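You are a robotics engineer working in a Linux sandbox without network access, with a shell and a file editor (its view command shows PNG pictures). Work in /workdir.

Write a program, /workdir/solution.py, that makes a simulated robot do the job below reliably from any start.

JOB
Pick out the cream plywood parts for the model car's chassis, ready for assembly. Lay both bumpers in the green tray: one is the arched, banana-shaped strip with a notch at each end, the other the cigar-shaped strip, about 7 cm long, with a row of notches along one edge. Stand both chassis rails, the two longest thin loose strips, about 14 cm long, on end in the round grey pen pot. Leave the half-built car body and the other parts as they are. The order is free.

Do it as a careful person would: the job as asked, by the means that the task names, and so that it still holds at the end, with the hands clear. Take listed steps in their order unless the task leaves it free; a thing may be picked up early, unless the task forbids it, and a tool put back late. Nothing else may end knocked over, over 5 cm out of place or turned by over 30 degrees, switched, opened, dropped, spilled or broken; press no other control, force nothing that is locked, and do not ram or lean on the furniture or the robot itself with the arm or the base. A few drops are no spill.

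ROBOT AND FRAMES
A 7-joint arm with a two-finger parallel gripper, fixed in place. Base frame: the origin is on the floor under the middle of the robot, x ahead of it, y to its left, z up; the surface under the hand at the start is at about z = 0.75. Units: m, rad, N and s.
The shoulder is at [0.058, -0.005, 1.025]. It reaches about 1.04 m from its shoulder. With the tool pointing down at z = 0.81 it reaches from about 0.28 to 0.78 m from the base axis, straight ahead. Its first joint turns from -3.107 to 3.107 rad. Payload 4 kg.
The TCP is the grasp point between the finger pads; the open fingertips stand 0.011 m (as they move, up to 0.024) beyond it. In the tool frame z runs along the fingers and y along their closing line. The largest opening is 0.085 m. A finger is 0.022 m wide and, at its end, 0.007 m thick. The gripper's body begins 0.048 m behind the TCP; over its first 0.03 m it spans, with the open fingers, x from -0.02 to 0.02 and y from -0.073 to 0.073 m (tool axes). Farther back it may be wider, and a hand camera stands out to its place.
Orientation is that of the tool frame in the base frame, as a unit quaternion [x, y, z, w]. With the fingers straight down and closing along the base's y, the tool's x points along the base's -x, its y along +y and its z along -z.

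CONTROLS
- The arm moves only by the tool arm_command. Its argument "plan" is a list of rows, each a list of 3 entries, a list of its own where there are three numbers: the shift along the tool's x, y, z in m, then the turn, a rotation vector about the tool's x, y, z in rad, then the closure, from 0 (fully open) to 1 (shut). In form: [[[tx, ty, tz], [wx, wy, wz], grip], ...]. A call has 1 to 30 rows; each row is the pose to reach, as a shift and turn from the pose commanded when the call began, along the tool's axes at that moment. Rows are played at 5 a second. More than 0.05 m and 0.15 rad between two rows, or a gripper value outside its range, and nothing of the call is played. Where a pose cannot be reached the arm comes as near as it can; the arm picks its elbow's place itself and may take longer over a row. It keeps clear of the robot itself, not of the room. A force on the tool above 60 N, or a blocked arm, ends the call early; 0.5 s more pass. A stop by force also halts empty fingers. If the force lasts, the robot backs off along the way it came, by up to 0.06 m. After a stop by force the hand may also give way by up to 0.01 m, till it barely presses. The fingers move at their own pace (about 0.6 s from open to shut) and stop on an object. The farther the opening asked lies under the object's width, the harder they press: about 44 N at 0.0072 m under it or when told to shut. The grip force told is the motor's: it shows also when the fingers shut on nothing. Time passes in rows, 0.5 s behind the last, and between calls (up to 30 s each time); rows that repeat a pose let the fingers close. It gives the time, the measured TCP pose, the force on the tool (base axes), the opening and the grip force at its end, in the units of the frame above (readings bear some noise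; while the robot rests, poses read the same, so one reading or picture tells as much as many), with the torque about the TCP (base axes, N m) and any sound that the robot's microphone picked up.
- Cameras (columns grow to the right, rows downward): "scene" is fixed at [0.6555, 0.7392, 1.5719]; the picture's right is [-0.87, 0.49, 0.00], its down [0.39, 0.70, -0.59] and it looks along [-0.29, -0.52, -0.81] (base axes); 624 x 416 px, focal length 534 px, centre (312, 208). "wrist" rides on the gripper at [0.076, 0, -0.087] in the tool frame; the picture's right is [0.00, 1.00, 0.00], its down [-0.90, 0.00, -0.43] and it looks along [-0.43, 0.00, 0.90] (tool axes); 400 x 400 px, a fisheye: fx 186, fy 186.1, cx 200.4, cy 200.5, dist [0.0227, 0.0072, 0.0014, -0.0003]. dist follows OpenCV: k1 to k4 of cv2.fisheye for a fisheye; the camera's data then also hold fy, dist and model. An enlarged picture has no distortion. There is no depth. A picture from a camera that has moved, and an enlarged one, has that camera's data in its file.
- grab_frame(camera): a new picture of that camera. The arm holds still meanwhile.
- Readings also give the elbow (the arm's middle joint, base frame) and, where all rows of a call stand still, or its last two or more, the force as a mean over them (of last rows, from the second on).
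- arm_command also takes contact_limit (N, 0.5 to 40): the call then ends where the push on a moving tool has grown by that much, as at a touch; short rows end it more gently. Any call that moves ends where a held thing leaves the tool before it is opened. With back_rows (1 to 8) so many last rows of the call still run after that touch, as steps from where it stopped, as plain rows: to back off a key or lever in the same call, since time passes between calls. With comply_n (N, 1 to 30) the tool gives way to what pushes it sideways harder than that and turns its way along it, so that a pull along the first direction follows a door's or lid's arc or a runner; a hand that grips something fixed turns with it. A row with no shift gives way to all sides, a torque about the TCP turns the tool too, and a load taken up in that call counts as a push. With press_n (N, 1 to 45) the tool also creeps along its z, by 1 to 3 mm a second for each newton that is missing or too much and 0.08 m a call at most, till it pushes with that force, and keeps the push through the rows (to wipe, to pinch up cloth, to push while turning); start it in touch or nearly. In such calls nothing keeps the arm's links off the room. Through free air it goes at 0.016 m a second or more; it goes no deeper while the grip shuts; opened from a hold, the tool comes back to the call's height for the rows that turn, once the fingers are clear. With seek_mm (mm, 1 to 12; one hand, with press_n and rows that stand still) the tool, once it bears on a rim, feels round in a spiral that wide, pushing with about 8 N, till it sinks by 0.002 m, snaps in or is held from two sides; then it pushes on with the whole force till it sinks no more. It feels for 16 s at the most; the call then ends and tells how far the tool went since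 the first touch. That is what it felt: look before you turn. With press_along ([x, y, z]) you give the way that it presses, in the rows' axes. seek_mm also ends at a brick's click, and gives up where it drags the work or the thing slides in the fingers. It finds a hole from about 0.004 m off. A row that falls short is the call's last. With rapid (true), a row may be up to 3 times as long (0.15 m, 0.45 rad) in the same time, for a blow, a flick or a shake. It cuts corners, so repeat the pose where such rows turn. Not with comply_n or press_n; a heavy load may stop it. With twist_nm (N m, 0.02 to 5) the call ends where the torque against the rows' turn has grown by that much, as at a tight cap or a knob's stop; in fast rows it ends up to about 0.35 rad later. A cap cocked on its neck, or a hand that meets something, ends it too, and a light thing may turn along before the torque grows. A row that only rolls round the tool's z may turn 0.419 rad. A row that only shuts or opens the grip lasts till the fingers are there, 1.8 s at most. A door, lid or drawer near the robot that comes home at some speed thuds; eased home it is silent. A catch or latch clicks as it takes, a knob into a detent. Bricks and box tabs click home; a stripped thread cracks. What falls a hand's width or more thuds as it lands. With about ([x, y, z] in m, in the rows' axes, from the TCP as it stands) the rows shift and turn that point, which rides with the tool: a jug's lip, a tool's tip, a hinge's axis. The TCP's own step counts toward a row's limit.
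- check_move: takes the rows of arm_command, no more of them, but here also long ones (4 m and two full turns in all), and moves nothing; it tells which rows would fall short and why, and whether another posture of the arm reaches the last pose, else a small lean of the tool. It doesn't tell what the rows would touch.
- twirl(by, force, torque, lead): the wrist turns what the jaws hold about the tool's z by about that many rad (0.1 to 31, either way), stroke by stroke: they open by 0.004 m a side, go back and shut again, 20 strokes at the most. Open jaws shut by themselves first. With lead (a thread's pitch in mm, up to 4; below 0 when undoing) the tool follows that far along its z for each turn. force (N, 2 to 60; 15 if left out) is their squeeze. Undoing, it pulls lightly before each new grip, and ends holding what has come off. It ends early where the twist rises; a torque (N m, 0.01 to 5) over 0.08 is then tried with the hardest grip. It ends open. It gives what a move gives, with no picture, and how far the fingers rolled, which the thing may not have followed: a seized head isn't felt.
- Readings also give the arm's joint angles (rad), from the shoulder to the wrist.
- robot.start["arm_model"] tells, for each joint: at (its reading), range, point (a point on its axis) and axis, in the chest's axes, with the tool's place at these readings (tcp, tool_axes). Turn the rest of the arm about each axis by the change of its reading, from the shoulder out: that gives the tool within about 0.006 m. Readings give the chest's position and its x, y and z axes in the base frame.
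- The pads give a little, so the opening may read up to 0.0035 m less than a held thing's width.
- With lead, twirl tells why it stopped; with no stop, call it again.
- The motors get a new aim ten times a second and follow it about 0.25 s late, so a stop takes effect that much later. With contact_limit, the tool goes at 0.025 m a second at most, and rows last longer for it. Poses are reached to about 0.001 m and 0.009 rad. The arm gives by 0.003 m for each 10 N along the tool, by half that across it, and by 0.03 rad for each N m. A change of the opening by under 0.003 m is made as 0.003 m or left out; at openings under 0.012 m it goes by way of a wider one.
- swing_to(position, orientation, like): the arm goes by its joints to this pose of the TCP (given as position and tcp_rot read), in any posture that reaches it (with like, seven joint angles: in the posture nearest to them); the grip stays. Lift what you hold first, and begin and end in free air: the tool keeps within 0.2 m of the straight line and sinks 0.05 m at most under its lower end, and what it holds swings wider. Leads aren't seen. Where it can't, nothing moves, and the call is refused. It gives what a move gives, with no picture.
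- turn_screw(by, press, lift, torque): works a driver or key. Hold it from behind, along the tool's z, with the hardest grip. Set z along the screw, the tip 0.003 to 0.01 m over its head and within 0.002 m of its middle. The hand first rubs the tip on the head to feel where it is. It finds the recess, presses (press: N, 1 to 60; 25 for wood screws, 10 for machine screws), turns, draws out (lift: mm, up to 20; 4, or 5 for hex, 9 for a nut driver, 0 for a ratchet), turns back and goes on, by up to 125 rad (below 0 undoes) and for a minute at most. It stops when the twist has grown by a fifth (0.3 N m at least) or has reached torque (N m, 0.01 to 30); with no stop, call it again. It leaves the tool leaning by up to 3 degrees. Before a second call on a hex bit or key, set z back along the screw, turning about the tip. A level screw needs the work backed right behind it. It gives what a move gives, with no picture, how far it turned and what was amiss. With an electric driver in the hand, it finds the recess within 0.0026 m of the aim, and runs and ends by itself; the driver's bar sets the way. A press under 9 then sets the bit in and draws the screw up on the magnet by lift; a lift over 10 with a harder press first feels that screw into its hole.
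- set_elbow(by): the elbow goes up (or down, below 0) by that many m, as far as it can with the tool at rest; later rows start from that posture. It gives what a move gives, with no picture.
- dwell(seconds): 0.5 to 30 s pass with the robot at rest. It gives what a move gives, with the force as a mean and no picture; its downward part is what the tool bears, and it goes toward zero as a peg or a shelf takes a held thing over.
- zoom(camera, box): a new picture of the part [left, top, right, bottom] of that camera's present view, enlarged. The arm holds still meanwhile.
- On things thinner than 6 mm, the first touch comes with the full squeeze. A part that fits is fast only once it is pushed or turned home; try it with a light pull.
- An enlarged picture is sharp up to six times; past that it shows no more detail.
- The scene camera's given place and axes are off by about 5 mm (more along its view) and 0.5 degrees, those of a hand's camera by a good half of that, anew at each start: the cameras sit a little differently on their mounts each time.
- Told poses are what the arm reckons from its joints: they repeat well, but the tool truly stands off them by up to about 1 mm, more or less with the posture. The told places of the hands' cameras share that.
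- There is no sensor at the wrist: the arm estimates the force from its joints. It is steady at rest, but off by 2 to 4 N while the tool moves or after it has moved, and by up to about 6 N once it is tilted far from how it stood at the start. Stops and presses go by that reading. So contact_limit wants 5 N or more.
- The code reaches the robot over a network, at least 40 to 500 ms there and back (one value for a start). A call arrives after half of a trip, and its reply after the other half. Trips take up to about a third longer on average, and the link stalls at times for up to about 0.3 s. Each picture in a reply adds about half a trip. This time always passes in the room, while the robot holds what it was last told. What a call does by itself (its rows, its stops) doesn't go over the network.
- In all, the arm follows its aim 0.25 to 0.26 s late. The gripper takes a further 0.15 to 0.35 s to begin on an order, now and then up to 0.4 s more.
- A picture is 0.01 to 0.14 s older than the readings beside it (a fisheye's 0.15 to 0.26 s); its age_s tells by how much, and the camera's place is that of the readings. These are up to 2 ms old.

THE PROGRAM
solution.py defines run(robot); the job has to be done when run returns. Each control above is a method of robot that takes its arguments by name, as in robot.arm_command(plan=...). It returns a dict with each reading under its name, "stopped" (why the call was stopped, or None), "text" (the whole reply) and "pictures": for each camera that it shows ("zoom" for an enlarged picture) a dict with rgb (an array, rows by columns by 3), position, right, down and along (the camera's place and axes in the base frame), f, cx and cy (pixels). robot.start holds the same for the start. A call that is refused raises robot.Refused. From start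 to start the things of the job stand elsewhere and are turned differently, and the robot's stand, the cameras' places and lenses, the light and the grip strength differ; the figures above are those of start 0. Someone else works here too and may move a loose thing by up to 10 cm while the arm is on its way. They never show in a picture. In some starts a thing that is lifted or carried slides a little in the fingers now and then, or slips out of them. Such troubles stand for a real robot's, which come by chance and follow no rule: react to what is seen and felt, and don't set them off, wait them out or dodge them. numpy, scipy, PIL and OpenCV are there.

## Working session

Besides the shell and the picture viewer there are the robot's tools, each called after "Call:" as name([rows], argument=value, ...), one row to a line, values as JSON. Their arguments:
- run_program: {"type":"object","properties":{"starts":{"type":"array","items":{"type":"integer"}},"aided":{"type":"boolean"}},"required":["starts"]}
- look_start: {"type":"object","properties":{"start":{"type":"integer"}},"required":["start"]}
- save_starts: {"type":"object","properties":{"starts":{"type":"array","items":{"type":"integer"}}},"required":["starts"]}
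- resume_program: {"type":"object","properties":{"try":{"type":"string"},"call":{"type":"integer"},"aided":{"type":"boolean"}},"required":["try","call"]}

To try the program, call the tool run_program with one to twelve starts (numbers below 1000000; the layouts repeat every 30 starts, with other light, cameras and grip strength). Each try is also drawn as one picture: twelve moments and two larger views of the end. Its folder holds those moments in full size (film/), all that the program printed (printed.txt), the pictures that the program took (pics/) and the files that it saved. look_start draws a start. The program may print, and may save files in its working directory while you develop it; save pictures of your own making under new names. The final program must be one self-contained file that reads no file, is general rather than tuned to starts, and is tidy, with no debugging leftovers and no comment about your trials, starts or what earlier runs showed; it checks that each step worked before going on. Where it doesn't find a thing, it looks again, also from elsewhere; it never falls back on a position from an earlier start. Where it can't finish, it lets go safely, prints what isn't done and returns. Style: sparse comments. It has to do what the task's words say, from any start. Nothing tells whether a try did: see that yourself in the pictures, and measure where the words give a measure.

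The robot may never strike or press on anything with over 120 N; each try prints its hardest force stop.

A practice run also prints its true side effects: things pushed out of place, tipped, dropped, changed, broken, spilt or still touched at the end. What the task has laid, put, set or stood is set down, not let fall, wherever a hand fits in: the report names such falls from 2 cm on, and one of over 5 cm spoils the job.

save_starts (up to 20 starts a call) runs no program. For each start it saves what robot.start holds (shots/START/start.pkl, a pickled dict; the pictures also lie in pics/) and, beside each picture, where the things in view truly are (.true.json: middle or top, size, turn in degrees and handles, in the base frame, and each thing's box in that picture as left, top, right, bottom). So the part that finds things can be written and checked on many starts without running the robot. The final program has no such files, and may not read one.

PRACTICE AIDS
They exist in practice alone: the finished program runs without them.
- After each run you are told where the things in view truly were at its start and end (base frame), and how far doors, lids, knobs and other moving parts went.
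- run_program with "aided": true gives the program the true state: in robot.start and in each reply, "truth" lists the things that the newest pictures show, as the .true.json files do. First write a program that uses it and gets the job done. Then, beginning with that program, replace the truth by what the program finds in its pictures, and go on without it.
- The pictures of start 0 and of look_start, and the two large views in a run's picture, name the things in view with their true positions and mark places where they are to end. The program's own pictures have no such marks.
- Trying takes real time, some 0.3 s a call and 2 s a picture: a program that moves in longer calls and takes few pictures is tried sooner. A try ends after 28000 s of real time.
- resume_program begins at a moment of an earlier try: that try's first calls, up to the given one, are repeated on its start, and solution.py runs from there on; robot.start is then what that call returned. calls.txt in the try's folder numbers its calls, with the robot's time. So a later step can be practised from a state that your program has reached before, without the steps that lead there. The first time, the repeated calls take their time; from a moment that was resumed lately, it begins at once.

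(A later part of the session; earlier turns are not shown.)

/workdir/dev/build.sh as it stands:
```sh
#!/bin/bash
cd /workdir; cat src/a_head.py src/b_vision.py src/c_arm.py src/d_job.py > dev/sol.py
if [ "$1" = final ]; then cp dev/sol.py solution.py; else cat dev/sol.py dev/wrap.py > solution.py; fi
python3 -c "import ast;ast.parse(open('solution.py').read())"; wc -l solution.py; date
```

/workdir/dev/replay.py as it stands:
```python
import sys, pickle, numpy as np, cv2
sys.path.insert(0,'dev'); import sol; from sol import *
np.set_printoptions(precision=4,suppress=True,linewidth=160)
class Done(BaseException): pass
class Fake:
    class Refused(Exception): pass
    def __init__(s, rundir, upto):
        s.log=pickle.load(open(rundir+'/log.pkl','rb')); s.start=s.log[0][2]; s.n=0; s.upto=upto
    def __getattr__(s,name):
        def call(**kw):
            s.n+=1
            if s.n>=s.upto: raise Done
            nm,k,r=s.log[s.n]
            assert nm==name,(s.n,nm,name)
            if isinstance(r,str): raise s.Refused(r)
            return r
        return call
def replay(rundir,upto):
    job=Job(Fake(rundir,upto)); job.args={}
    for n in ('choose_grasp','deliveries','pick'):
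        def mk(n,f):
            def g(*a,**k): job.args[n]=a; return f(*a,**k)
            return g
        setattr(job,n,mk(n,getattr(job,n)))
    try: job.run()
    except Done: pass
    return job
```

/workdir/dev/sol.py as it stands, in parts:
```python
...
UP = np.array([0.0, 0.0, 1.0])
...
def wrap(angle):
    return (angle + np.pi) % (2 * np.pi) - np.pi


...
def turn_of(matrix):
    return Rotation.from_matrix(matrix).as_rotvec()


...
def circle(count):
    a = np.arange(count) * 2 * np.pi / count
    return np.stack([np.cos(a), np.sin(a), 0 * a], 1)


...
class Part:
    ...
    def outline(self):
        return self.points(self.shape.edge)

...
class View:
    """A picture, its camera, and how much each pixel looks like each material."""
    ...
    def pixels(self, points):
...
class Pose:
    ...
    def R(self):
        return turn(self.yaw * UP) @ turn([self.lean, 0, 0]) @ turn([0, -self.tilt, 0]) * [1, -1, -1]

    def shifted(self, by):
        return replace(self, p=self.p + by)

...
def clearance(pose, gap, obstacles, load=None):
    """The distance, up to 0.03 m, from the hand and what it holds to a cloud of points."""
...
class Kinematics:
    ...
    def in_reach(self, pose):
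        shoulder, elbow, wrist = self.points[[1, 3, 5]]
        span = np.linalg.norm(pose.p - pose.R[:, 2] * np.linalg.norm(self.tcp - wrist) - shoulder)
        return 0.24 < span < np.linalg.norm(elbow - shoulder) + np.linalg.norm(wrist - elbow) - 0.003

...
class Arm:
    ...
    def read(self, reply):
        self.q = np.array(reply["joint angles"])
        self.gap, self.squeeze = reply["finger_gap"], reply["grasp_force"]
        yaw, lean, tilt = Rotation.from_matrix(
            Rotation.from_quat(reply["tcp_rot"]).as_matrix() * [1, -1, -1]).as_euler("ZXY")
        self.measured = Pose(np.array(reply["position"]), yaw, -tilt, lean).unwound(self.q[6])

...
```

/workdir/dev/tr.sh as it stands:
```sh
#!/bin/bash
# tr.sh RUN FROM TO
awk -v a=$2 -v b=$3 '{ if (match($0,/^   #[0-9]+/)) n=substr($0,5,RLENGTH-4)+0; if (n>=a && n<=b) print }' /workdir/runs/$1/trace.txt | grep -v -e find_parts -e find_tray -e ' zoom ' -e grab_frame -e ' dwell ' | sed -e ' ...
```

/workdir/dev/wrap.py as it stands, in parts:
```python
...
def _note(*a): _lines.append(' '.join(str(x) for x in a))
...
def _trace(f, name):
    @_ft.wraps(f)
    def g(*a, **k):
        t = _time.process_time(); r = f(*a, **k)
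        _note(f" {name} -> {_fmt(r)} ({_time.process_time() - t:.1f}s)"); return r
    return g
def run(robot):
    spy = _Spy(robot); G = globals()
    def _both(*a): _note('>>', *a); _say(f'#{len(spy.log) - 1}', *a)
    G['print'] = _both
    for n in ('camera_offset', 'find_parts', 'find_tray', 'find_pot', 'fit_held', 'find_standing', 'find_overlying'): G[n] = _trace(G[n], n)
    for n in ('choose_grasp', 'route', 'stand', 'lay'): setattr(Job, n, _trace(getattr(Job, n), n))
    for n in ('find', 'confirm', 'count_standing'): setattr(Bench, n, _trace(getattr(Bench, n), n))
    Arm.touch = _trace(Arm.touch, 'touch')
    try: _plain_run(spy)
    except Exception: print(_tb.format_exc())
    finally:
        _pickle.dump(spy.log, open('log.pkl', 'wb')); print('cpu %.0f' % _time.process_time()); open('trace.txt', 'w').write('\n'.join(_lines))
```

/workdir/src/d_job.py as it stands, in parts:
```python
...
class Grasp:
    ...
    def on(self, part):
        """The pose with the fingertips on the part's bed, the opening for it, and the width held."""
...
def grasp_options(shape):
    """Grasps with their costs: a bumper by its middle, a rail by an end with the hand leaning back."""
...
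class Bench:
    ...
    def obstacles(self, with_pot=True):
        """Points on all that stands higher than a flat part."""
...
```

View /workdir/dev/o.png

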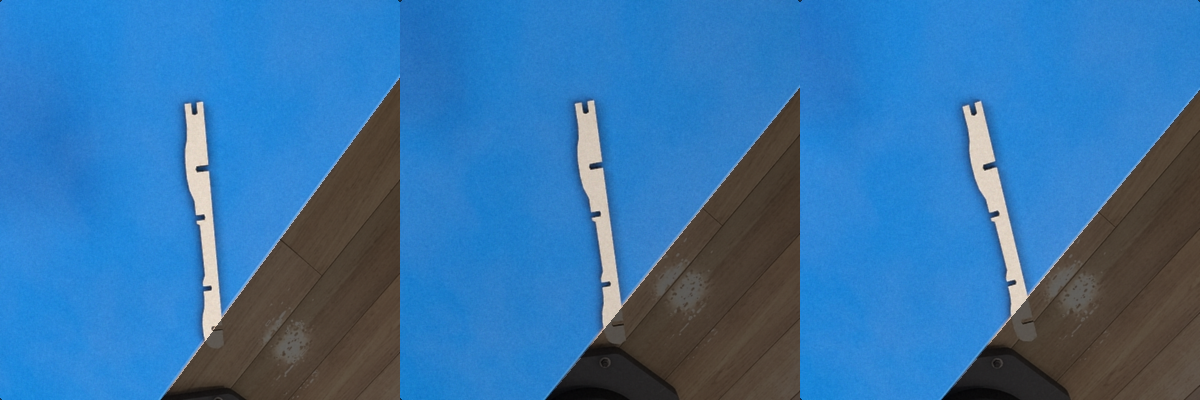

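```bash
cd /workdir; python - <<'EOF'
s=open('dev/wrap.py').read()
s=s.replace("    Arm.touch = _trace(Arm.touch, 'touch')\n","""    Arm.touch = _trace(Arm.touch, 'touch')
    _touch = Arm.touch
    def touch(self, *a):
        _note(' offset', np.round((self.measured.p - self.pose.p) * 1000, 1).tolist(), np.round(turn_of(self.measured.R.T @ self.pose.R), 3).tolist())
        return _touch(self, *a)
    Arm.touch = touch
""")
open('dev/wrap.py','w').write(s)
EOF
dev/build.sh; cat dev/t6.py | head -60
```

```text
1617 solution.py
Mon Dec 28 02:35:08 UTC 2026
from replay import *
import time
class Loose(Fake):
    def __getattr__(s,name):
        def call(**kw):
            s.n+=1
            while s.n<len(s.log) and s.log[s.n][0]!=name: s.n+=1
            if s.n>=min(s.upto,len(s.log)): raise Done
            return s.log[s.n][2]
        return call
job=Job(Loose(sys.argv[1],int(sys.argv[2])))
for cls,names in ((Job,('choose_grasp',)),(Bench,('confirm','find'))):
    for n in names:
        def mk(n,f):
            def g(*a,**k):
                t=time.time(); r=f(*a,**k); x=r[0] if isinstance(r,tuple) else r
                print(job.bench.robot.n,n,(x.centre,x.score) if isinstance(x,Part) else x,'%.1f'%(time.time()-t)); return r
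            return g
        setattr(cls,n,mk(n,getattr(cls,n)))
try: job.run()
except Done: pass
```

Call:
run_program(starts=[7,22,26,4,6,10], aided=true)

```text
start 7: the program ran to its end; ended at 391 s after 169 calls; force stops 0; side effects: none; picture: runs/022_start7/film.png
truly, at the start (base frame, m): front bumper middle [0.542, 0.439, 0.751], turned 33.0 degrees; parts tray top [0.617, 0.285, 0.751], turned -128.0 degrees; rear bumper middle [0.535, 0.479, 0.751], turned -4.0 degrees; chassis rail middle [0.421, 0.29, 0.751], turned -160.0 degrees; pen pot middle [0.264, 0.613, 0.799], turned -58.0 degrees; chassis rail middle [0.088, 0.464, 0.751], turned -129.0 degrees; side panel middle [0.527, 0.584, 0.807], turned 63.0 degrees; parts tray middle [0.617, 0.285, 0.758], turned -128.0 degrees; windscreen frame middle [0.506, 0.603, 0.789], turned 153.0 degrees
truly, at the end (base frame, m): front bumper middle [0.602, 0.264, 0.753], turned 103.0 degrees; parts tray top [0.617, 0.285, 0.751], turned -128.0 degrees; rear bumper middle [0.632, 0.305, 0.753], turned -70.0 degrees; chassis rail middle [0.269, 0.616, 0.81], turned -165.0 degrees; pen pot middle [0.264, 0.613, 0.799], turned -58.0 degrees; chassis rail middle [0.255, 0.614, 0.811], turned -46.0 degrees; parts tray middle [0.617, 0.285, 0.758], turned -128.0 degrees; knock-out middle [0.656, 0.397, 0.751], turned 51.0 degrees; spoked wheel middle [0.662, 0.404, 0.751], turned 51.0 degrees; floor plate middle [0.669, 0.458, 0.754], turned -78.0 degrees; spoked wheel middle [0.696, 0.44, 0.751], turned 55.0 degrees; seat side middle [0.649, 0.47, 0.751], turned -23.0 degrees; wing mirror middle [0.633, 0.505, 0.751], turned -71.0 degrees; spoked wheel middle [0.692, 0.48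, 0.751], turned 39.0 degrees; spoked wheel middle [0.721, 0.467, 0.751], turned 1.0 degrees; dashboard middle [0.548, 0.535, 0.751], turned -64.0 degrees
#169 Both bumpers lie in the tray and both rails stand in the pot.
#169 cpu 108

start 22: the program ran to its end; ended at 604 s after 251 calls; force stops 0; side effects: none; picture: runs/022_start22/film.png
truly, at the start (base frame, m): front bumper middle [0.577, 0.403, 0.751], turned 33.0 degrees; parts tray top [0.636, 0.273, 0.751], turned -139.0 degrees; rear bumper middle [0.571, 0.444, 0.751], turned -4.0 degrees; chassis rail middle [0.589, -0.083, 0.751], turned -2.0 degrees; pen pot middle [0.425, 0.422, 0.799], turned 146.0 degrees; chassis rail middle [0.368, 0.201, 0.751], turned -77.0 degrees
truly, at the end (base frame, m): front bumper middle [0.618, 0.255, 0.753], turned 94.0 degrees; parts tray top [0.636, 0.273, 0.751], turned -139.0 degrees; rear bumper middle [0.655, 0.291, 0.753], turned -65.0 degrees; chassis rail middle [0.445, 0.408, 0.819], turned 119.0 degrees; pen pot middle [0.425, 0.422, 0.799], turned 147.0 degrees; chassis rail middle [0.421, 0.427, 0.81], turned -65.0 degrees; parts tray middle [0.636, 0.273, 0.758], turned -139.0 degrees; wood chip middle [0.604, 0.355, 0.751], turned -57.0 degrees; knock-out middle [0.691, 0.362, 0.751], turned 51.0 degrees; knock-out middle [0.688, 0.371, 0.751], turned 51.0 degrees; spoked wheel middle [0.697, 0.369, 0.751], turned 51.0 degrees; floor plate middle [0.704, 0.423, 0.754], turned -78.0 degrees; seat side middle [0.684, 0.435, 0.751], turned -23.0 degrees; spoked wheel middle [0.731, 0.405, 0.751], turned 55.0 degrees; wing mirror middle [0.668, 0.47, 0.751], turned -71.0 degrees; dashboard middle [0.583, 0.5, 0.751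], turned -64.0 degrees
#67 banana-shaped bumper: there is no way to take it
#76 banana-shaped bumper: there is no way to take it
#85 banana-shaped bumper: there is no way to take it
#94 banana-shaped bumper: there is no way to take it
#103 banana-shaped bumper: there is no way to take it
#112 banana-shaped bumper: there is no way to take it
#121 banana-shaped bumper: there is no way to take it
#251 Both bumpers lie in the tray and both rails stand in the pot.
#251 cpu 226

start 26: the program ran to its end; ended at 593 s after 256 calls; force stops 0; side effects: none; picture: runs/022_start26/film.png
truly, at the start (base frame, m): front bumper middle [0.577, 0.474, 0.751], turned 33.0 degrees; parts tray top [0.643, 0.297, 0.751], turned 5.0 degrees; rear bumper middle [0.571, 0.514, 0.751], turned -4.0 degrees; chassis rail middle [0.561, 0.101, 0.751], turned 56.0 degrees; pen pot middle [0.234, 0.697, 0.799], turned -136.0 degrees; chassis rail middle [0.427, 0.361, 0.751], turned 150.0 degrees
truly, at the end (base frame, m): front bumper middle [0.617, 0.292, 0.753], turned 59.0 degrees; parts tray top [0.643, 0.297, 0.751], turned 5.0 degrees; rear bumper middle [0.668, 0.301, 0.753], turned -117.0 degrees; chassis rail middle [0.241, 0.693, 0.81], turned -175.0 degrees; pen pot middle [0.234, 0.697, 0.799], turned -136.0 degrees; chassis rail middle [0.229, 0.705, 0.81], turned 164.0 degrees; parts tray middle [0.643, 0.297, 0.758], turned 5.0 degrees; spoked wheel middle [0.697, 0.44, 0.751], turned 51.0 degrees; floor plate middle [0.704, 0.494, 0.754], turned -78.0 degrees; spoked wheel middle [0.731, 0.475, 0.751], turned 55.0 degrees; seat side middle [0.684, 0.506, 0.751], turned -23.0 degrees; wing mirror middle [0.668, 0.541, 0.751], turned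 -71.0 degrees; spoked wheel middle [0.727, 0.516, 0.751], turned 39.0 degrees; spoked wheel middle [0.756, 0.502, 0.751], turned 1.0 degrees; dashboard middle [0.583, 0.571, 0.751], turned -64.0 degrees; hub disc middle [0.636, 0.568, 0.751], turned 15.0 degrees
#65 banana-shaped bumper: there is no way to take it
#74 banana-shaped bumper: there is no way to take it
#83 banana-shaped bumper: there is no way to take it
#92 banana-shaped bumper: there is no way to take it
#101 banana-shaped bumper: there is no way to take it
#110 banana-shaped bumper: there is no way to take it
#119 banana-shaped bumper: there is no way to take it
#256 Both bumpers lie in the tray and both rails stand in the pot.
#256 cpu 218

start 4: the program ran to its end; ended at 769 s after 383 calls; force stops 0; side effects: none; picture: runs/022_start4/film.png
truly, at the start (base frame, m): front bumper middle [0.577, 0.403, 0.751], turned 33.0 degrees; parts tray top [0.619, 0.212, 0.751], turned -93.0 degrees; rear bumper middle [0.571, 0.444, 0.751], turned -4.0 degrees; chassis rail middle [0.413, 0.225, 0.751], turned -69.0 degrees; pen pot middle [0.348, 0.453, 0.799], turned -169.0 degrees; chassis rail middle [0.453, 0.377, 0.751], turned 44.0 degrees; parts tray middle [0.619, 0.212, 0.758], turned -93.0 degrees; side panel middle [0.562, 0.549, 0.807], turned 63.0 degrees; spoked wheel middle [0.697, 0.369, 0.751], turned 51.0 degrees; dashboard middle [0.583, 0.5, 0.751], turned -64.0 degrees; windscreen frame middle [0.542, 0.568, 0.789], turned 153.0 degrees; seat side middle [0.684, 0.435, 0.751], turned -23.0 degrees; console rib middle [0.601, 0.516, 0.751], turned -54.0 degrees; floor plate middle [0.704, 0.423, 0.754], turned -78.0 degrees; hub disc middle [0.636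, 0.497, 0.751], turned 15.0 degrees; wing mirror middle [0.668, 0.47, 0.751], turned -71.0 degrees
truly, at the end (base frame, m): front bumper middle [0.617, 0.185, 0.753], turned 31.0 degrees; parts tray top [0.619, 0.212, 0.751], turned -93.0 degrees; rear bumper middle [0.571, 0.444, 0.751], turned -4.0 degrees; chassis rail middle [0.339, 0.45, 0.811], turned -27.0 degrees; pen pot middle [0.348, 0.453, 0.799], turned -169.0 degrees; chassis rail middle [0.354, 0.451, 0.81], turned 163.0 degrees; parts tray middle [0.619, 0.212, 0.758], turned -93.0 degrees; spoked wheel middle [0.697, 0.369, 0.751], turned 51.0 degrees; floor plate middle [0.704, 0.423, 0.754], turned -78.0 degrees; seat side middle [0.684, 0.435, 0.751], turned -23.0 degrees; spoked wheel middle [0.731, 0.405, 0.751], turned 55.0 degrees; wing mirror middle [0.668, 0.47, 0.751], turned -71.0 degrees; dashboard middle [0.583, 0.5, 0.751], turned -64.0 degrees; spoked wheel middle [0.727, 0.445, 0.751], turned 39.0 degrees; spoked wheel middle [0.756, 0.432, 0.751], turned 1.0 degrees; hub disc middle [0.636, 0.497, 0.751], turned 15.0 degrees
#74 banana-shaped bumper: there is no way to take it
#83 banana-shaped bumper: there is no way to take it
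#92 banana-shaped bumper: there is no way to take it
#101 banana-shaped bumper: there is no way to take it
#110 banana-shaped bumper: there is no way to take it
#119 banana-shaped bumper: there is no way to take it
#128 banana-shaped bumper: there is no way to take it
#233 banana-shaped bumper: there is no way to take it
#242 banana-shaped bumper: there is no way to take it
#251 banana-shaped bumper: there is no way to take it
#260 banana-shaped bumper: there is no way to take it
#269 banana-shaped bumper: there is no way to take it
#278 banana-shaped bumper: there is no way to take it
#287 banana-shaped bumper: there is no way to take it
#321 banana-shaped bumper: there is no way to take it
#330 banana-shaped bumper: there is no way to take it
#339 banana-shaped bumper: there is no way to take it
#348 banana-shaped bumper: there is no way to take it
#357 banana-shaped bumper: there is no way to take it
#366 banana-shaped bumper: there is no way to take it
#375 banana-shaped bumper: there is no way to take it
#383 Not seen in place: banana-shaped bumper
#383 cpu 423

start 6: the program ran to its end; ended at 716 s after 364 calls; force stops 0; side effects: none; picture: runs/022_start6/film.png
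truly, at the start (base frame, m): front bumper middle [0.577, 0.403, 0.751], turned 33.0 degrees; parts tray top [0.731, 0.088, 0.751], turned -165.0 degrees; rear bumper middle [0.571, 0.443, 0.751], turned -4.0 degrees; chassis rail middle [0.529, 0.199, 0.751], turned -142.0 degrees; pen pot middle [0.31, 0.486, 0.799], turned -119.0 degrees; chassis rail middle [0.368, 0.21, 0.751], turned 173.0 degrees
truly, at the end (base frame, m): front bumper middle [0.706, 0.081, 0.753], turned 68.0 degrees; parts tray top [0.731, 0.088, 0.751], turned -165.0 degrees; rear bumper middle [0.571, 0.443, 0.751], turned -4.0 degrees; chassis rail middle [0.305, 0.492, 0.811], turned -84.0 degrees; pen pot middle [0.31, 0.486, 0.799], turned -118.0 degrees; chassis rail middle [0.318, 0.486, 0.811], turned 149.0 degrees; parts tray middle [0.731, 0.088, 0.758], turned -165.0 degrees; plywood sheet middle [0.891, 0.205, 0.751], turned 37.0 degrees; spoked wheel middle [0.697, 0.369, 0.751], turned 51.0 degrees; hub disc middle [0.898, 0.255, 0.751], turned 37.0 degrees; spoked wheel middle [0.732, 0.404, 0.751], turned 55.0 degrees; display base middle [0.997, 0.0, 0.756], turned -45.0 degrees; floor plate middle [0.704, 0.423, 0.754], turned -78.0 degrees; seat side middle [0.684, 0.435, 0.751], turned -23.0 degrees; spoked wheel middle [0.756, 0.431, 0.751], turned 1.0 degrees; spoked wheel middle [0.727, 0.445, 0.751], turned 39.0 degrees
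#66 banana-shaped bumper: there is no way to take it
#75 banana-shaped bumper: there is no way to take it
#84 banana-shaped bumper: there is no way to take it
#93 banana-shaped bumper: there is no way to take it
#102 banana-shaped bumper: there is no way to take it
#111 banana-shaped bumper: there is no way to take it
#120 banana-shaped bumper: there is no way to take it
#223 banana-shaped bumper: there is no way to take it
#232 banana-shaped bumper: there is no way to take it
#241 banana-shaped bumper: there is no way to take it
#250 banana-shaped bumper: there is no way to take it
#259 banana-shaped bumper: there is no way to take it
#268 banana-shaped bumper: there is no way to take it
#277 banana-shaped bumper: there is no way to take it
#302 banana-shaped bumper: there is no way to take it
#311 banana-shaped bumper: there is no way to take it
#320 banana-shaped bumper: there is no way to take it
#329 banana-shaped bumper: there is no way to take it
#338 banana-shaped bumper: there is no way to take it
#347 banana-shaped bumper: there is no way to take it
#356 banana-shaped bumper: there is no way to take it
#364 Not seen in place: banana-shaped bumper
#364 cpu 343

start 10: the program ran to its end; ended at 642 s after 296 calls; force stops 0; side effects: none; picture: runs/022_start10/film.png
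truly, at the start (base frame, m): front bumper middle [0.612, 0.368, 0.751], turned 33.0 degrees; parts tray top [0.695, 0.192, 0.751], turned 114.0 degrees; rear bumper middle [0.606, 0.408, 0.751], turned -4.0 degrees; chassis rail middle [0.536, 0.175, 0.751], turned -63.0 degrees; pen pot middle [0.29, 0.521, 0.799], turned 33.0 degrees; chassis rail middle [0.411, 0.421, 0.751], turned -138.0 degrees; side panel middle [0.597, 0.513, 0.807], turned 63.0 degrees; windscreen frame middle [0.577, 0.533, 0.789], turned 153.0 degrees
truly, at the end (base frame, m): front bumper middle [0.706, 0.167, 0.753], turned 57.0 degrees; parts tray top [0.695, 0.192, 0.751], turned 114.0 degrees; rear bumper middle [0.686, 0.217, 0.753], turned 8.0 degrees; chassis rail middle [0.292, 0.528, 0.81], turned -73.0 degrees; pen pot middle [0.29, 0.521, 0.799], turned 33.0 degrees; chassis rail middle [0.279, 0.526, 0.812], turned -62.0 degrees; parts tray middle [0.695, 0.192, 0.758], turned 114.0 degrees; spoked wheel middle [0.733, 0.334, 0.751], turned 51.0 degrees; floor plate middle [0.74, 0.388, 0.754], turned -78.0 degrees; spoked wheel middle [0.767, 0.369, 0.751], turned 55.0 degrees; seat side middle [0.72, 0.4, 0.751], turned -23.0 degrees; wing mirror middle [0.704, 0.435, 0.751], turned -71.0 degrees; spoked wheel middle [0.762, 0.41, 0.751], turned 39.0 degrees; spoked wheel middle [0.791, 0.396, 0.751], turned 1.0 degrees; dashboard middle [0.618, 0.465, 0.751], turned -64.0 degrees; hub disc middle [0.671, 0.462, 0.751], turned 15.0 degrees
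#66 banana-shaped bumper: there is no way to take it
#75 banana-shaped bumper: there is no way to take it
#84 banana-shaped bumper: there is no way to take it
#93 banana-shaped bumper: there is no way to take it
#102 banana-shaped bumper: there is no way to take it
#111 banana-shaped bumper: there is no way to take it
#120 banana-shaped bumper: there is no way to take it
#296 Both bumpers lie in the tray and both rails stand in the pot.
#296 cpu 305
```

```bash
cd /workdir; cat > dev/t4.py <<'EOF'
from replay import *
job=replay(sys.argv[1],int(sys.argv[2]))
part,flat,failed=job.args['choose_grasp']
tall=job.bench.obstacles()
pickle.dump((part,flat,tall,job.bench.solid,job.bench.grid.low,job.bench.levels,job.arm.q,job.arm.pose),open('/workdir/dev/g.pkl','wb'))
rows=[]
for cost,g in grasp_options(part.shape):
    pose,gap,_=g.on(part)
    a=clearance(pose,gap,flat); b=[clearance(pose.shifted(u*UP),gap,tall) for u in (0,.015,.03,.045)]
    rows.append((-min(b),cost,g.along,g.facing,np.degrees(g.tilt),a,*b,job.arm.kinematics.in_reach(pose)))
print(part)
for r in sorted(rows):
    if r[-1]: print(np.array(r))
print('unreachable',sum(not r[-1] for r in rows),'of',len(rows))
im=cv2.cvtColor((job.bench.solid.sum(0)*28).astype(np.uint8),cv2.COLOR_GRAY2BGR)
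g=job.bench.grid
im=cv2.resize(im,None,fx=6,fy=6,interpolation=cv2.INTER_NEAREST)
px=lambda p:((p[...,:2]-g.low)/g.step*6+3).astype(int)
for p in px(part.outline()): cv2.circle(im,tuple(p),1,(0,255,0),-1)
for p in px(flat): cv2.circle(im,tuple(p),1,(0,0,255),-1)
c=px(part.centre); im=im[max(c[1]-350,0):c[1]+350,max(c[0]-350,0):c[0]+350]
cv2.imwrite('dev/o.png',im[::-1])
EOF
python dev/t4.py runs/022_start4 75; dev/tr.sh 022_start4 55 76
```

```text
banana-shaped bumper: there is no way to take it
Part(shape=<sol.Shape object at 0x7f1aa97ec690>, centre=array([0.5733, 0.4463, 0.753 ]), axes=array([[ 0.9975,  0.0707,  0.    ],
       [-0.0707,  0.9975,  0.    ],
       [ 0.    ,  0.    ,  1.    ]]), score=np.float64(0.9738493492203283))
[-0.0116  2.9569  0.008   1.     -9.      0.011   0.0118  0.0116  0.0138  0.0212  1.    ]
[-0.0116  2.9569  0.008  -1.      9.      0.011   0.0118  0.0116  0.0138  0.0212  1.    ]
[-0.0055  1.3735  0.004   1.     -9.      0.0108  0.0055  0.0065  0.0095  0.0187  1.    ]
[-0.0055  1.3735  0.004  -1.      9.      0.0108  0.0055  0.0065  0.0095  0.0187  1.    ]
[ 0.0005  0.8     0.     -1.      9.      0.0103 -0.0005  0.0043  0.0076  0.0175  1.    ]
[ 0.0005  0.8     0.      1.     -9.      0.0103 -0.0005  0.0043  0.0076  0.0175  1.    ]
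[ 0.0038  1.3735 -0.004  -1.      9.      0.0118 -0.0038  0.0033  0.0049  0.0137  1.    ]
[ 0.0038  1.3735 -0.004   1.     -9.      0.0118 -0.0038  0.0033  0.0049  0.0137  1.    ]
[  0.0051   2.6887   0.012   -1.     -14.       0.0097  -0.0051  -0.0024   0.0058   0.0114   1.    ]
[ 0.0051  2.6887  0.012   1.     14.      0.0097 -0.0051 -0.0024  0.0058  0.0114  1.    ]
[ 0.0062  2.9569 -0.008  -1.      9.      0.0151 -0.0062  0.0019  0.0051  0.0084  1.    ]
[ 0.0062  2.9569 -0.008   1.     -9.      0.0151 -0.0062  0.0019  0.0051  0.0084  1.    ]
[ 0.0067  2.9569  0.008   1.      9.      0.0111 -0.0067 -0.0009  0.005   0.0114  1.    ]
[ 0.0067  2.9569  0.008  -1.     -9.      0.0111 -0.0067 -0.0009  0.005   0.0114  1.    ]
[  0.0079   1.1054   0.008   -1.     -14.       0.0114  -0.0079  -0.0025   0.004    0.0103   1.    ]
[ 0.0079  1.1054  0.008   1.     14.      0.0114 -0.0079 -0.0025  0.004   0.0103  1.    ]
[ 0.0079  1.3735  0.004  -1.     -9.      0.0117 -0.0079 -0.0008  0.0023  0.0106  1.    ]
[ 0.0079  1.3735  0.004   1.      9.      0.0117 -0.0079 -0.0008  0.0023  0.0106  1.    ]
[  0.009    1.8859   0.012   -1.     -21.       0.0103  -0.009   -0.0045   0.0038   0.0077   1.    ]
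[ 0.009   1.8859  0.012   1.     21.      0.0103 -0.009  -0.0045  0.0038  0.0077  1.    ]
[  0.0093   1.8854  -0.012   -1.     -29.       0.0164  -0.0093  -0.0088  -0.0049  -0.0033   1.    ]
[ 0.0093  1.8854 -0.012   1.     29.      0.0164 -0.0093 -0.0088 -0.0049 -0.0033  1.    ]
[ 0.0095  0.35   -0.004   1.     14.      0.0136 -0.0095 -0.0047 -0.0003  0.0066  1.    ]
[  0.0095   0.35    -0.004   -1.     -14.       0.0136  -0.0095  -0.0047  -0.0003   0.0066   1.    ]
[ 0.0095  1.3735 -0.004   1.      9.      0.0133 -0.0095 -0.0025  0.0014  0.0066  1.    ]
[ 0.0095  1.3735 -0.004  -1.     -9.      0.0133 -0.0095 -0.0025  0.0014  0.0066  1.    ]
[  0.0101   0.1      0.      -1.     -14.       0.013   -0.0101  -0.       0.0039   0.0108   1.    ]
[ 0.0101  0.8     0.      1.      9.      0.0122 -0.0101  0.0005  0.0039  0.0116  1.    ]
[ 0.0101  0.1     0.      1.     14.      0.013  -0.0101 -0.      0.0039  0.0108  1.    ]
[ 0.0101  0.8     0.     -1.     -9.      0.0122 -0.0101  0.0005  0.0039  0.0116  1.    ]
[  0.0101   0.25     0.004   -1.     -21.       0.013   -0.0101  -0.0032   0.0032   0.0087   1.    ]
[ 0.0101  0.25    0.004   1.     21.      0.013  -0.0101 -0.0032  0.0032  0.0087  1.    ]
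[  0.0106   0.35     0.004   -1.     -14.       0.0122  -0.0106  -0.0015   0.003    0.0092   1.    ]
[ 0.0106  0.35    0.004   1.     14.      0.0122 -0.0106 -0.0015  0.003   0.0092  1.    ]
[ 0.0111  2.9569 -0.008  -1.     -9.      0.0162 -0.0111 -0.0087 -0.004   0.0011  1.    ]
[ 0.0111  2.9569 -0.008   1.      9.      0.0162 -0.0111 -0.0087 -0.004   0.0011  1.    ]
[  0.0114   0.9     -0.008   -1.     -29.       0.0174  -0.0114  -0.009   -0.0069  -0.0036   1.    ]
[ 0.0114  0.9    -0.008   1.     29.      0.0174 -0.0114 -0.009  -0.0069 -0.0036  1.    ]
[ 0.0121  1.8854  0.012   1.     29.      0.0106 -0.0121 -0.006   0.0019  0.0026  1.    ]
[  0.0121   1.8854   0.012   -1.     -29.       0.0106  -0.0121  -0.006    0.0019   0.0026   1.    ]
[  0.0121   0.5      0.008   -1.     -21.       0.0115  -0.0121  -0.0041   0.0019   0.0063   1.    ]
[ 0.0121  0.5     0.008   1.     21.      0.0115 -0.0121 -0.0041  0.0019  0.0063  1.    ]
[ 0.0123  0.      0.      1.     21.      0.014  -0.0123 -0.0047 -0.0005  0.0066  1.    ]
[  0.0123   0.       0.      -1.     -21.       0.014   -0.0123  -0.0047  -0.0005   0.0066   1.    ]
[  0.013    1.8859  -0.012   -1.     -21.       0.0155  -0.013   -0.0088  -0.004   -0.002    1.    ]
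[ 0.013   1.8859 -0.012   1.     21.      0.0155 -0.013  -0.0088 -0.004  -0.002   1.    ]
[ 0.0141  2.6887 -0.012   1.     14.      0.0148 -0.0141 -0.0091 -0.004  -0.0021  1.    ]
[  0.0141   2.6887  -0.012   -1.     -14.       0.0148  -0.0141  -0.0091  -0.004   -0.0021   1.    ]
[  0.0145   0.9      0.008   -1.     -29.       0.0117  -0.0145  -0.0072   0.001    0.0037   1.    ]
[ 0.0145  0.9     0.008   1.     29.      0.0117 -0.0145 -0.0072  0.001   0.0037  1.    ]
[ 0.0145  0.65   -0.004   1.     29.      0.0164 -0.0145 -0.0071 -0.0094 -0.0015  1.    ]
[  0.0145   0.65    -0.004   -1.     -29.       0.0164  -0.0145  -0.0071  -0.0094  -0.0015   1.    ]
[ 0.0149  1.1054 -0.008   1.     14.      0.0158 -0.0149 -0.0083 -0.0048  0.0008  1.    ]
[  0.0149   1.1054  -0.008   -1.     -14.       0.0158  -0.0149  -0.0083  -0.0048   0.0008   1.    ]
[  0.0158   0.5     -0.008   -1.     -21.       0.0161  -0.0158  -0.0079  -0.0068  -0.001    1.    ]
[ 0.0158  0.5    -0.008   1.     21.      0.0161 -0.0158 -0.0079 -0.0068 -0.001   1.    ]
[  0.0167   0.25    -0.004   -1.     -21.       0.0152  -0.0167  -0.006   -0.0055   0.0039   1.    ]
[ 0.0167  0.25   -0.004   1.     21.      0.0152 -0.0167 -0.006  -0.0055  0.0039  1.    ]
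[ 0.0195  0.4     0.      1.     29.      0.0153 -0.0195 -0.0082 -0.0082  0.0019  1.    ]
[  0.0195   0.4      0.      -1.     -29.       0.0153  -0.0195  -0.0082  -0.0082   0.0019   1.    ]
[  0.0198   0.65     0.004   -1.     -29.       0.0137  -0.0198  -0.0084  -0.0047   0.0027   1.    ]
[ 0.0198  0.65    0.004   1.     29.      0.0137 -0.0198 -0.0084 -0.0047  0.0027  1.    ]
unreachable 42 of 104
 find_pot -> [[0.7253, 0.3767], 0.1326] (0.5s)
   #56 rows=1 t=153.7 p=[0.6175, 0.1857, 0.8076] gap=0.0166 g=16.5 q=[0.33, 0.76, 0.08, 1.58, -0.22, 0.57, 0.43]  
 offset [-0.6, -0.7, -0.3] [-0.001, 0.002, -0.001]
   #57 rows=5 t=155.2 p=[0.6181, 0.186, 0.7837] gap=0.0166 g=17.0 q=[0.33, 0.81, 0.06, 1.6, -0.22, 0.52, 0.44]  
   #58 rows=13 t=157.6 p=[0.6177, 0.1856, 0.7784] gap=0.0166 g=17.0 q=[0.32, 0.82, 0.06, 1.6, -0.22, 0.5, 0.44] STOP 9: the force on the tool changed by as much as was asked; the commanded pos 
 touch -> 0.0005 (0.0s)
   #59 rows=1 t=159.1 p=[0.6177, 0.1856, 0.7784] gap=0.0245 g=0.0 q=[0.32, 0.82, 0.06, 1.6, -0.22, 0.5, 0.44]  
   #60 rows=3 t=161.0 p=[0.6176, 0.1859, 0.8065] gap=0.0245 g=0.1 q=[0.33, 0.77, 0.07, 1.58, -0.21, 0.57, 0.43]  
 lay -> True (0.0s)
   #61 rows=6 t=163.5 p=[0.6173, 0.186, 0.9548] gap=0.0245 g=0.0 q=[0.35, 0.57, 0.11, 1.41, -0.16, 0.94, 0.35]  
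   #62 rows=4 t=164.8 p=[0.5491, 0.1883, 0.9549] gap=0.0245 g=0.0 q=[0.48, 0.58, 0.19, 1.36, -0.11, 1.21, 0.05]  
 find_pot -> [[0.714, 0.4243], 0.4864] (0.5s)
 find_overlying -> <banana c=[0.6256, 0.188, 0.7632] yaw=-146.8 pitch=0.0 s=0.417> (1.6s)
   #66 rows=8 t=174.2 p=[0.4933, 0.3938, 0.9545] gap=0.0245 g=0.0 q=[0.78, 0.73, 0.1, 1.08, -0.07, 1.33, -0.02]  
 find_pot -> [[0.3523, 0.4578], 0.7328] (0.7s)
 find -> [<banana c=[0.5733, 0.4463, 0.753] yaw=-4.1 pitch=0.0 s=0.974>, view] (6.4s)
   #70 rows=3 t=183.4 p=[0.4579, 0.4708, 0.9536] gap=0.0245 g=0.0 q=[0.89, 0.81, 0.07, 0.92, -0.05, 1.41, -0.04]  
 find_pot -> [[0.3535, 0.4609], 0.4935] (0.5s)
   #72 rows=6 t=186.1 p=[0.5688, 0.3295, 0.9541] gap=0.0245 g=0.1 q=[0.62, 0.78, 0.12, 0.98, -0.09, 1.39, 0.0]  
 find_pot -> [[0.7348, 0.4309], 0.5698] (0.5s)
   #74 rows=3 t=188.3 p=[0.5129, 0.3997, 0.9547] gap=0.0245 g=0.0 q=[0.77, 0.78, 0.12, 0.99, -0.08, 1.38, -0.01]  
>> banana-shaped bumper: there is no way to take it
   #75 rows=1 t=189.7 p=[0.5132, 0.3993, 0.9545] gap=0.0245 g=0.0 q=[0.77, 0.78, 0.12, 0.99, -0.09, 1.38, -0.01]  
 find_pot -> [[0.7287, 0.4274], 0.5353] (0.6s)
```

View /workdir/dev/o.png

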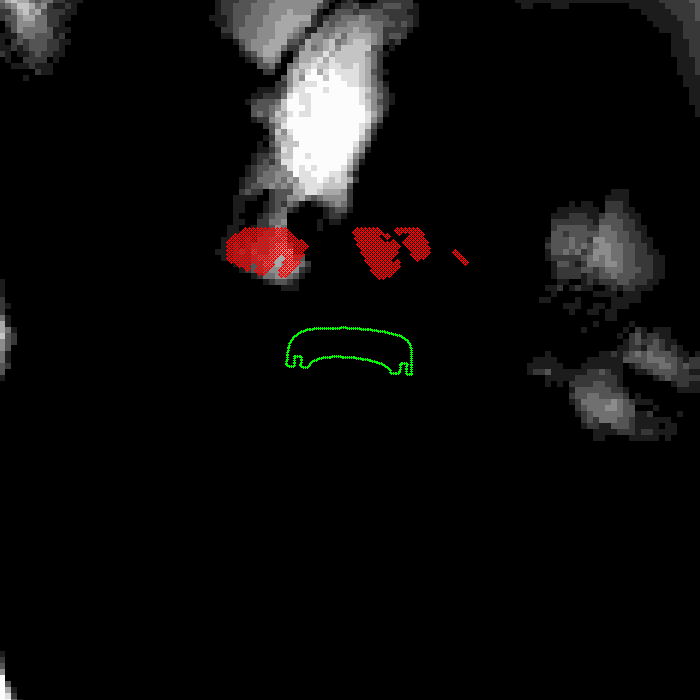

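```bash
cd /workdir; grep -h 'choose_grasp' runs/01[6-9]*/trace.txt runs/022*/trace.txt -H | grep -v -e '0.049' -e '0.0445' -e '0.057' | sed -e 's/np.float64//' -e 's/runs.//' -e 's/.trace.txt: choose_grasp -> Grasp//' | cut -c1-90; cat > dev/t21.py <<'EOF'
from replay import *
log=pickle.load(open('runs/022_start4/log.pkl','rb'))
seen={}
for n in (67,69,71,73):
    r=log[n][2]
    for t in r['truth']:
        if np.linalg.norm(np.array(t['centre'][:2])-[0.56,0.52])<0.11: seen[t['name']+str(t['centre'])]=t
for t in seen.values(): print(t)
ims=[]
for n in (67,71,73):
    v=View(log[n][2]['pictures']['wrist']); c=v.pixels(np.array([0.56,0.49,0.77])).astype(int)
    im=cv2.getRectSubPix(v.rgb.astype(np.uint8),(130,130),(float(c[0]),float(c[1])))
    ims.append(cv2.resize(im,(520,520),interpolation=cv2.INTER_CUBIC))
im2=cv2.resize(log[69][2]['pictures']['zoom']['rgb'][...,:3],(520,520))
cv2.imwrite('dev/o.png',np.vstack([np.hstack(ims[:2]),np.hstack([ims[2],im2])])[...,::-1])
EOF
python dev/t21.py
```

```text
016_start0(along=0.0, facing=1, tilt=(-0.15707963267948966)) (1.3s)
016_start0(along=-0.004, facing=1, tilt=(-0.15707963267948966)) (2.0s)
016_start14(along=0.0, facing=1, tilt=(0.3665191429188092)) (1.4s)
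016_start14(along=0.012, facing=-1, tilt=(-0.15707963267948966)) (1.4s)
016_start15(along=0.0, facing=1, tilt=(0.3665191429188092)) (1.6s)
016_start15(along=0.012, facing=-1, tilt=(-0.15707963267948966)) (1.5s)
016_start25(along=0.0, facing=1, tilt=(0.3665191429188092)) (0.6s)
016_start25(along=0.012, facing=1, tilt=(0.15707963267948966)) (1.4s)
016_start8(along=-0.004, facing=1, tilt=(0.24434609527920614)) (0.9s)
016_start8(along=0.012, facing=1, tilt=(0.15707963267948966)) (1.5s)
018_start2(along=0.0, facing=1, tilt=(0.3665191429188092)) (1.0s)
018_start2(along=0.0, facing=1, tilt=(0.3665191429188092)) (0.5s)
018_start2(along=0.012, facing=-1, tilt=(0.15707963267948966)) (1.4s)
018_start2(along=-0.012, facing=-1, tilt=(-0.24434609527920614)) (11.2s)
018_start2(along=-0.012, facing=1, tilt=(0.24434609527920614)) (9.9s)
019_start19(along=0.0, facing=1, tilt=(0.24434609527920614)) (0.8s)
019_start19(along=0.012, facing=-1, tilt=(-0.15707963267948966)) (3.1s)
019_start20(along=0.0, facing=1, tilt=(0.24434609527920614)) (1.4s)
019_start20(along=0.008, facing=-1, tilt=(0.24434609527920614)) (3.8s)
019_start21(along=0.0, facing=1, tilt=(0.3665191429188092)) (1.0s)
019_start21(along=0.012, facing=-1, tilt=(0.15707963267948966)) (1.3s)
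019_start22(along=0.0, facing=1, tilt=(0.3665191429188092)) (2.0s)
019_start22(along=0.012, facing=-1, tilt=(-0.15707963267948966)) (1.9s)
019_start26(along=-0.021, facing=1, tilt=(0.5061454830783556)) (0.4s)
019_start26(along=0.0, facing=-1, tilt=(-0.24434609527920614)) (1.6s)
019_start26(along=0.012, facing=1, tilt=(0.15707963267948966)) (1.3s)
019_start26(along=0.012, facing=1, tilt=(0.24434609527920614)) (1.0s)
019_start5(along=0.0, facing=1, tilt=(0.3665191429188092)) (2.2s)
019_start5(along=0.012, facing=1, tilt=(0.15707963267948966)) (1.1s)
019_start7(along=0.0, facing=1, tilt=(0.3665191429188092)) (0.9s)
019_start7(along=0.012, facing=-1, tilt=(0.15707963267948966)) (1.8s)
019_start7(along=0.0, facing=1, tilt=(0.3665191429188092)) (4.2s)
019_start7(along=0.0, facing=-1, tilt=(0.24434609527920614)) (5.5s)
019_start9(along=0.0, facing=1, tilt=(0.24434609527920614)) (1.9s)
019_start9(along=0.0, facing=-1, tilt=(0.24434609527920614)) (5.3s)
022_start10(along=0.0, facing=1, tilt=(0.3665191429188092)) (2.1s)
022_start10(along=0.012, facing=-1, tilt=(-0.24434609527920614)) (1.7s)
022_start22(along=0.0, facing=1, tilt=(0.3665191429188092)) (2.1s)
022_start22(along=0.008, facing=1, tilt=(0.24434609527920614)) (2.3s)
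022_start26(along=0.0, facing=1, tilt=(0.3665191429188092)) (1.3s)
022_start26(along=0.008, facing=1, tilt=(0.15707963267948966)) (0.8s)
022_start4(along=0.0, facing=1, tilt=(0.24434609527920614)) (1.9s)
022_start6(along=0.0, facing=1, tilt=(0.3665191429188092)) (1.5s)
022_start7(along=0.0, facing=1, tilt=(0.3665191429188092)) (1.5s)
022_start7(along=0.004, facing=-1, tilt=(0.15707963267948966)) (5.7s)Traceback (most recent call last):
  File "/workdir/dev/t21.py", line 7, in <module>
    if np.linalg.norm(np.array(t['centre'][:2])-[0.56,0.52])<0.11: seen[t['name']+str(t['centre'])]=t
                               ~^^^^^^^^^^
KeyError: 'centre'
```

View /workdir/dev/o.png

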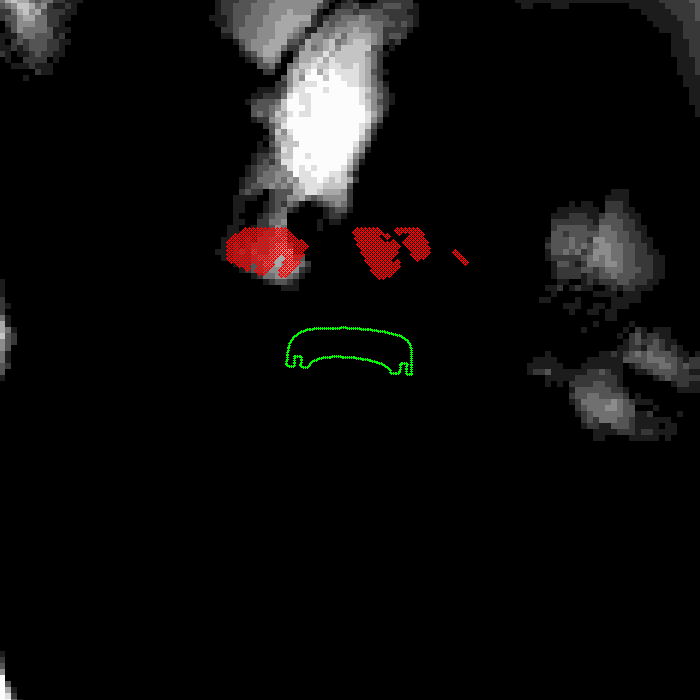

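```bash
cd /workdir; sed -i "s/if np.linalg.norm(np.array(t\['centre'\]/if 'centre' in t and np.linalg.norm(np.array(t['centre']/" dev/t21.py; python dev/t21.py
```

```text
{'name': 'rear bumper', 'centre': [0.571, 0.444, 0.751], 'size': [0.063, 0.021, 0.003], 'yaw': -4.0, 'tilt': 0, 'foot_top_z': [0.75, 0.753]}
{'name': 'side panel', 'centre': [0.562, 0.549, 0.807], 'size': [0.155, 0.037, 0.003], 'yaw': 63.0, 'tilt': 19, 'foot_top_z': [0.8, 0.815]}
{'name': 'dashboard', 'centre': [0.583, 0.5, 0.751], 'size': [0.043, 0.019, 0.003], 'yaw': -64.0, 'tilt': 0, 'foot_top_z': [0.75, 0.753]}
{'name': 'windscreen frame', 'centre': [0.542, 0.568, 0.789], 'size': [0.072, 0.039, 0.003], 'yaw': 153.0, 'tilt': 77, 'foot_top_z': [0.75, 0.828]}
{'name': 'console rib', 'centre': [0.601, 0.516, 0.751], 'size': [0.052, 0.029, 0.003], 'yaw': -54.0, 'tilt': 0, 'foot_top_z': [0.75, 0.753]}
{'name': 'side panel', 'centre': [0.547, 0.556, 0.757], 'size': [0.155, 0.037, 0.003], 'yaw': 63.0, 'tilt': 19, 'foot_top_z': [0.75, 0.765]}
{'name': 'bulkhead', 'centre': [0.572, 0.57, 0.78], 'size': [0.056, 0.022, 0.003], 'yaw': 153.0, 'tilt': 90, 'foot_top_z': [0.749, 0.81]}
{'name': 'hub disc', 'centre': [0.636, 0.497, 0.751], 'size': [0.03, 0.03, 0.003], 'yaw': 15.0, 'tilt': 0, 'foot_top_z': [0.75, 0.753]}
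{'name': 'wood chip', 'centre': [0.606, 0.466, 0.751], 'size': [0.004, 0.002, 0.003], 'yaw': -85.0, 'tilt': 0, 'foot_top_z': [0.75, 0.753]}
```

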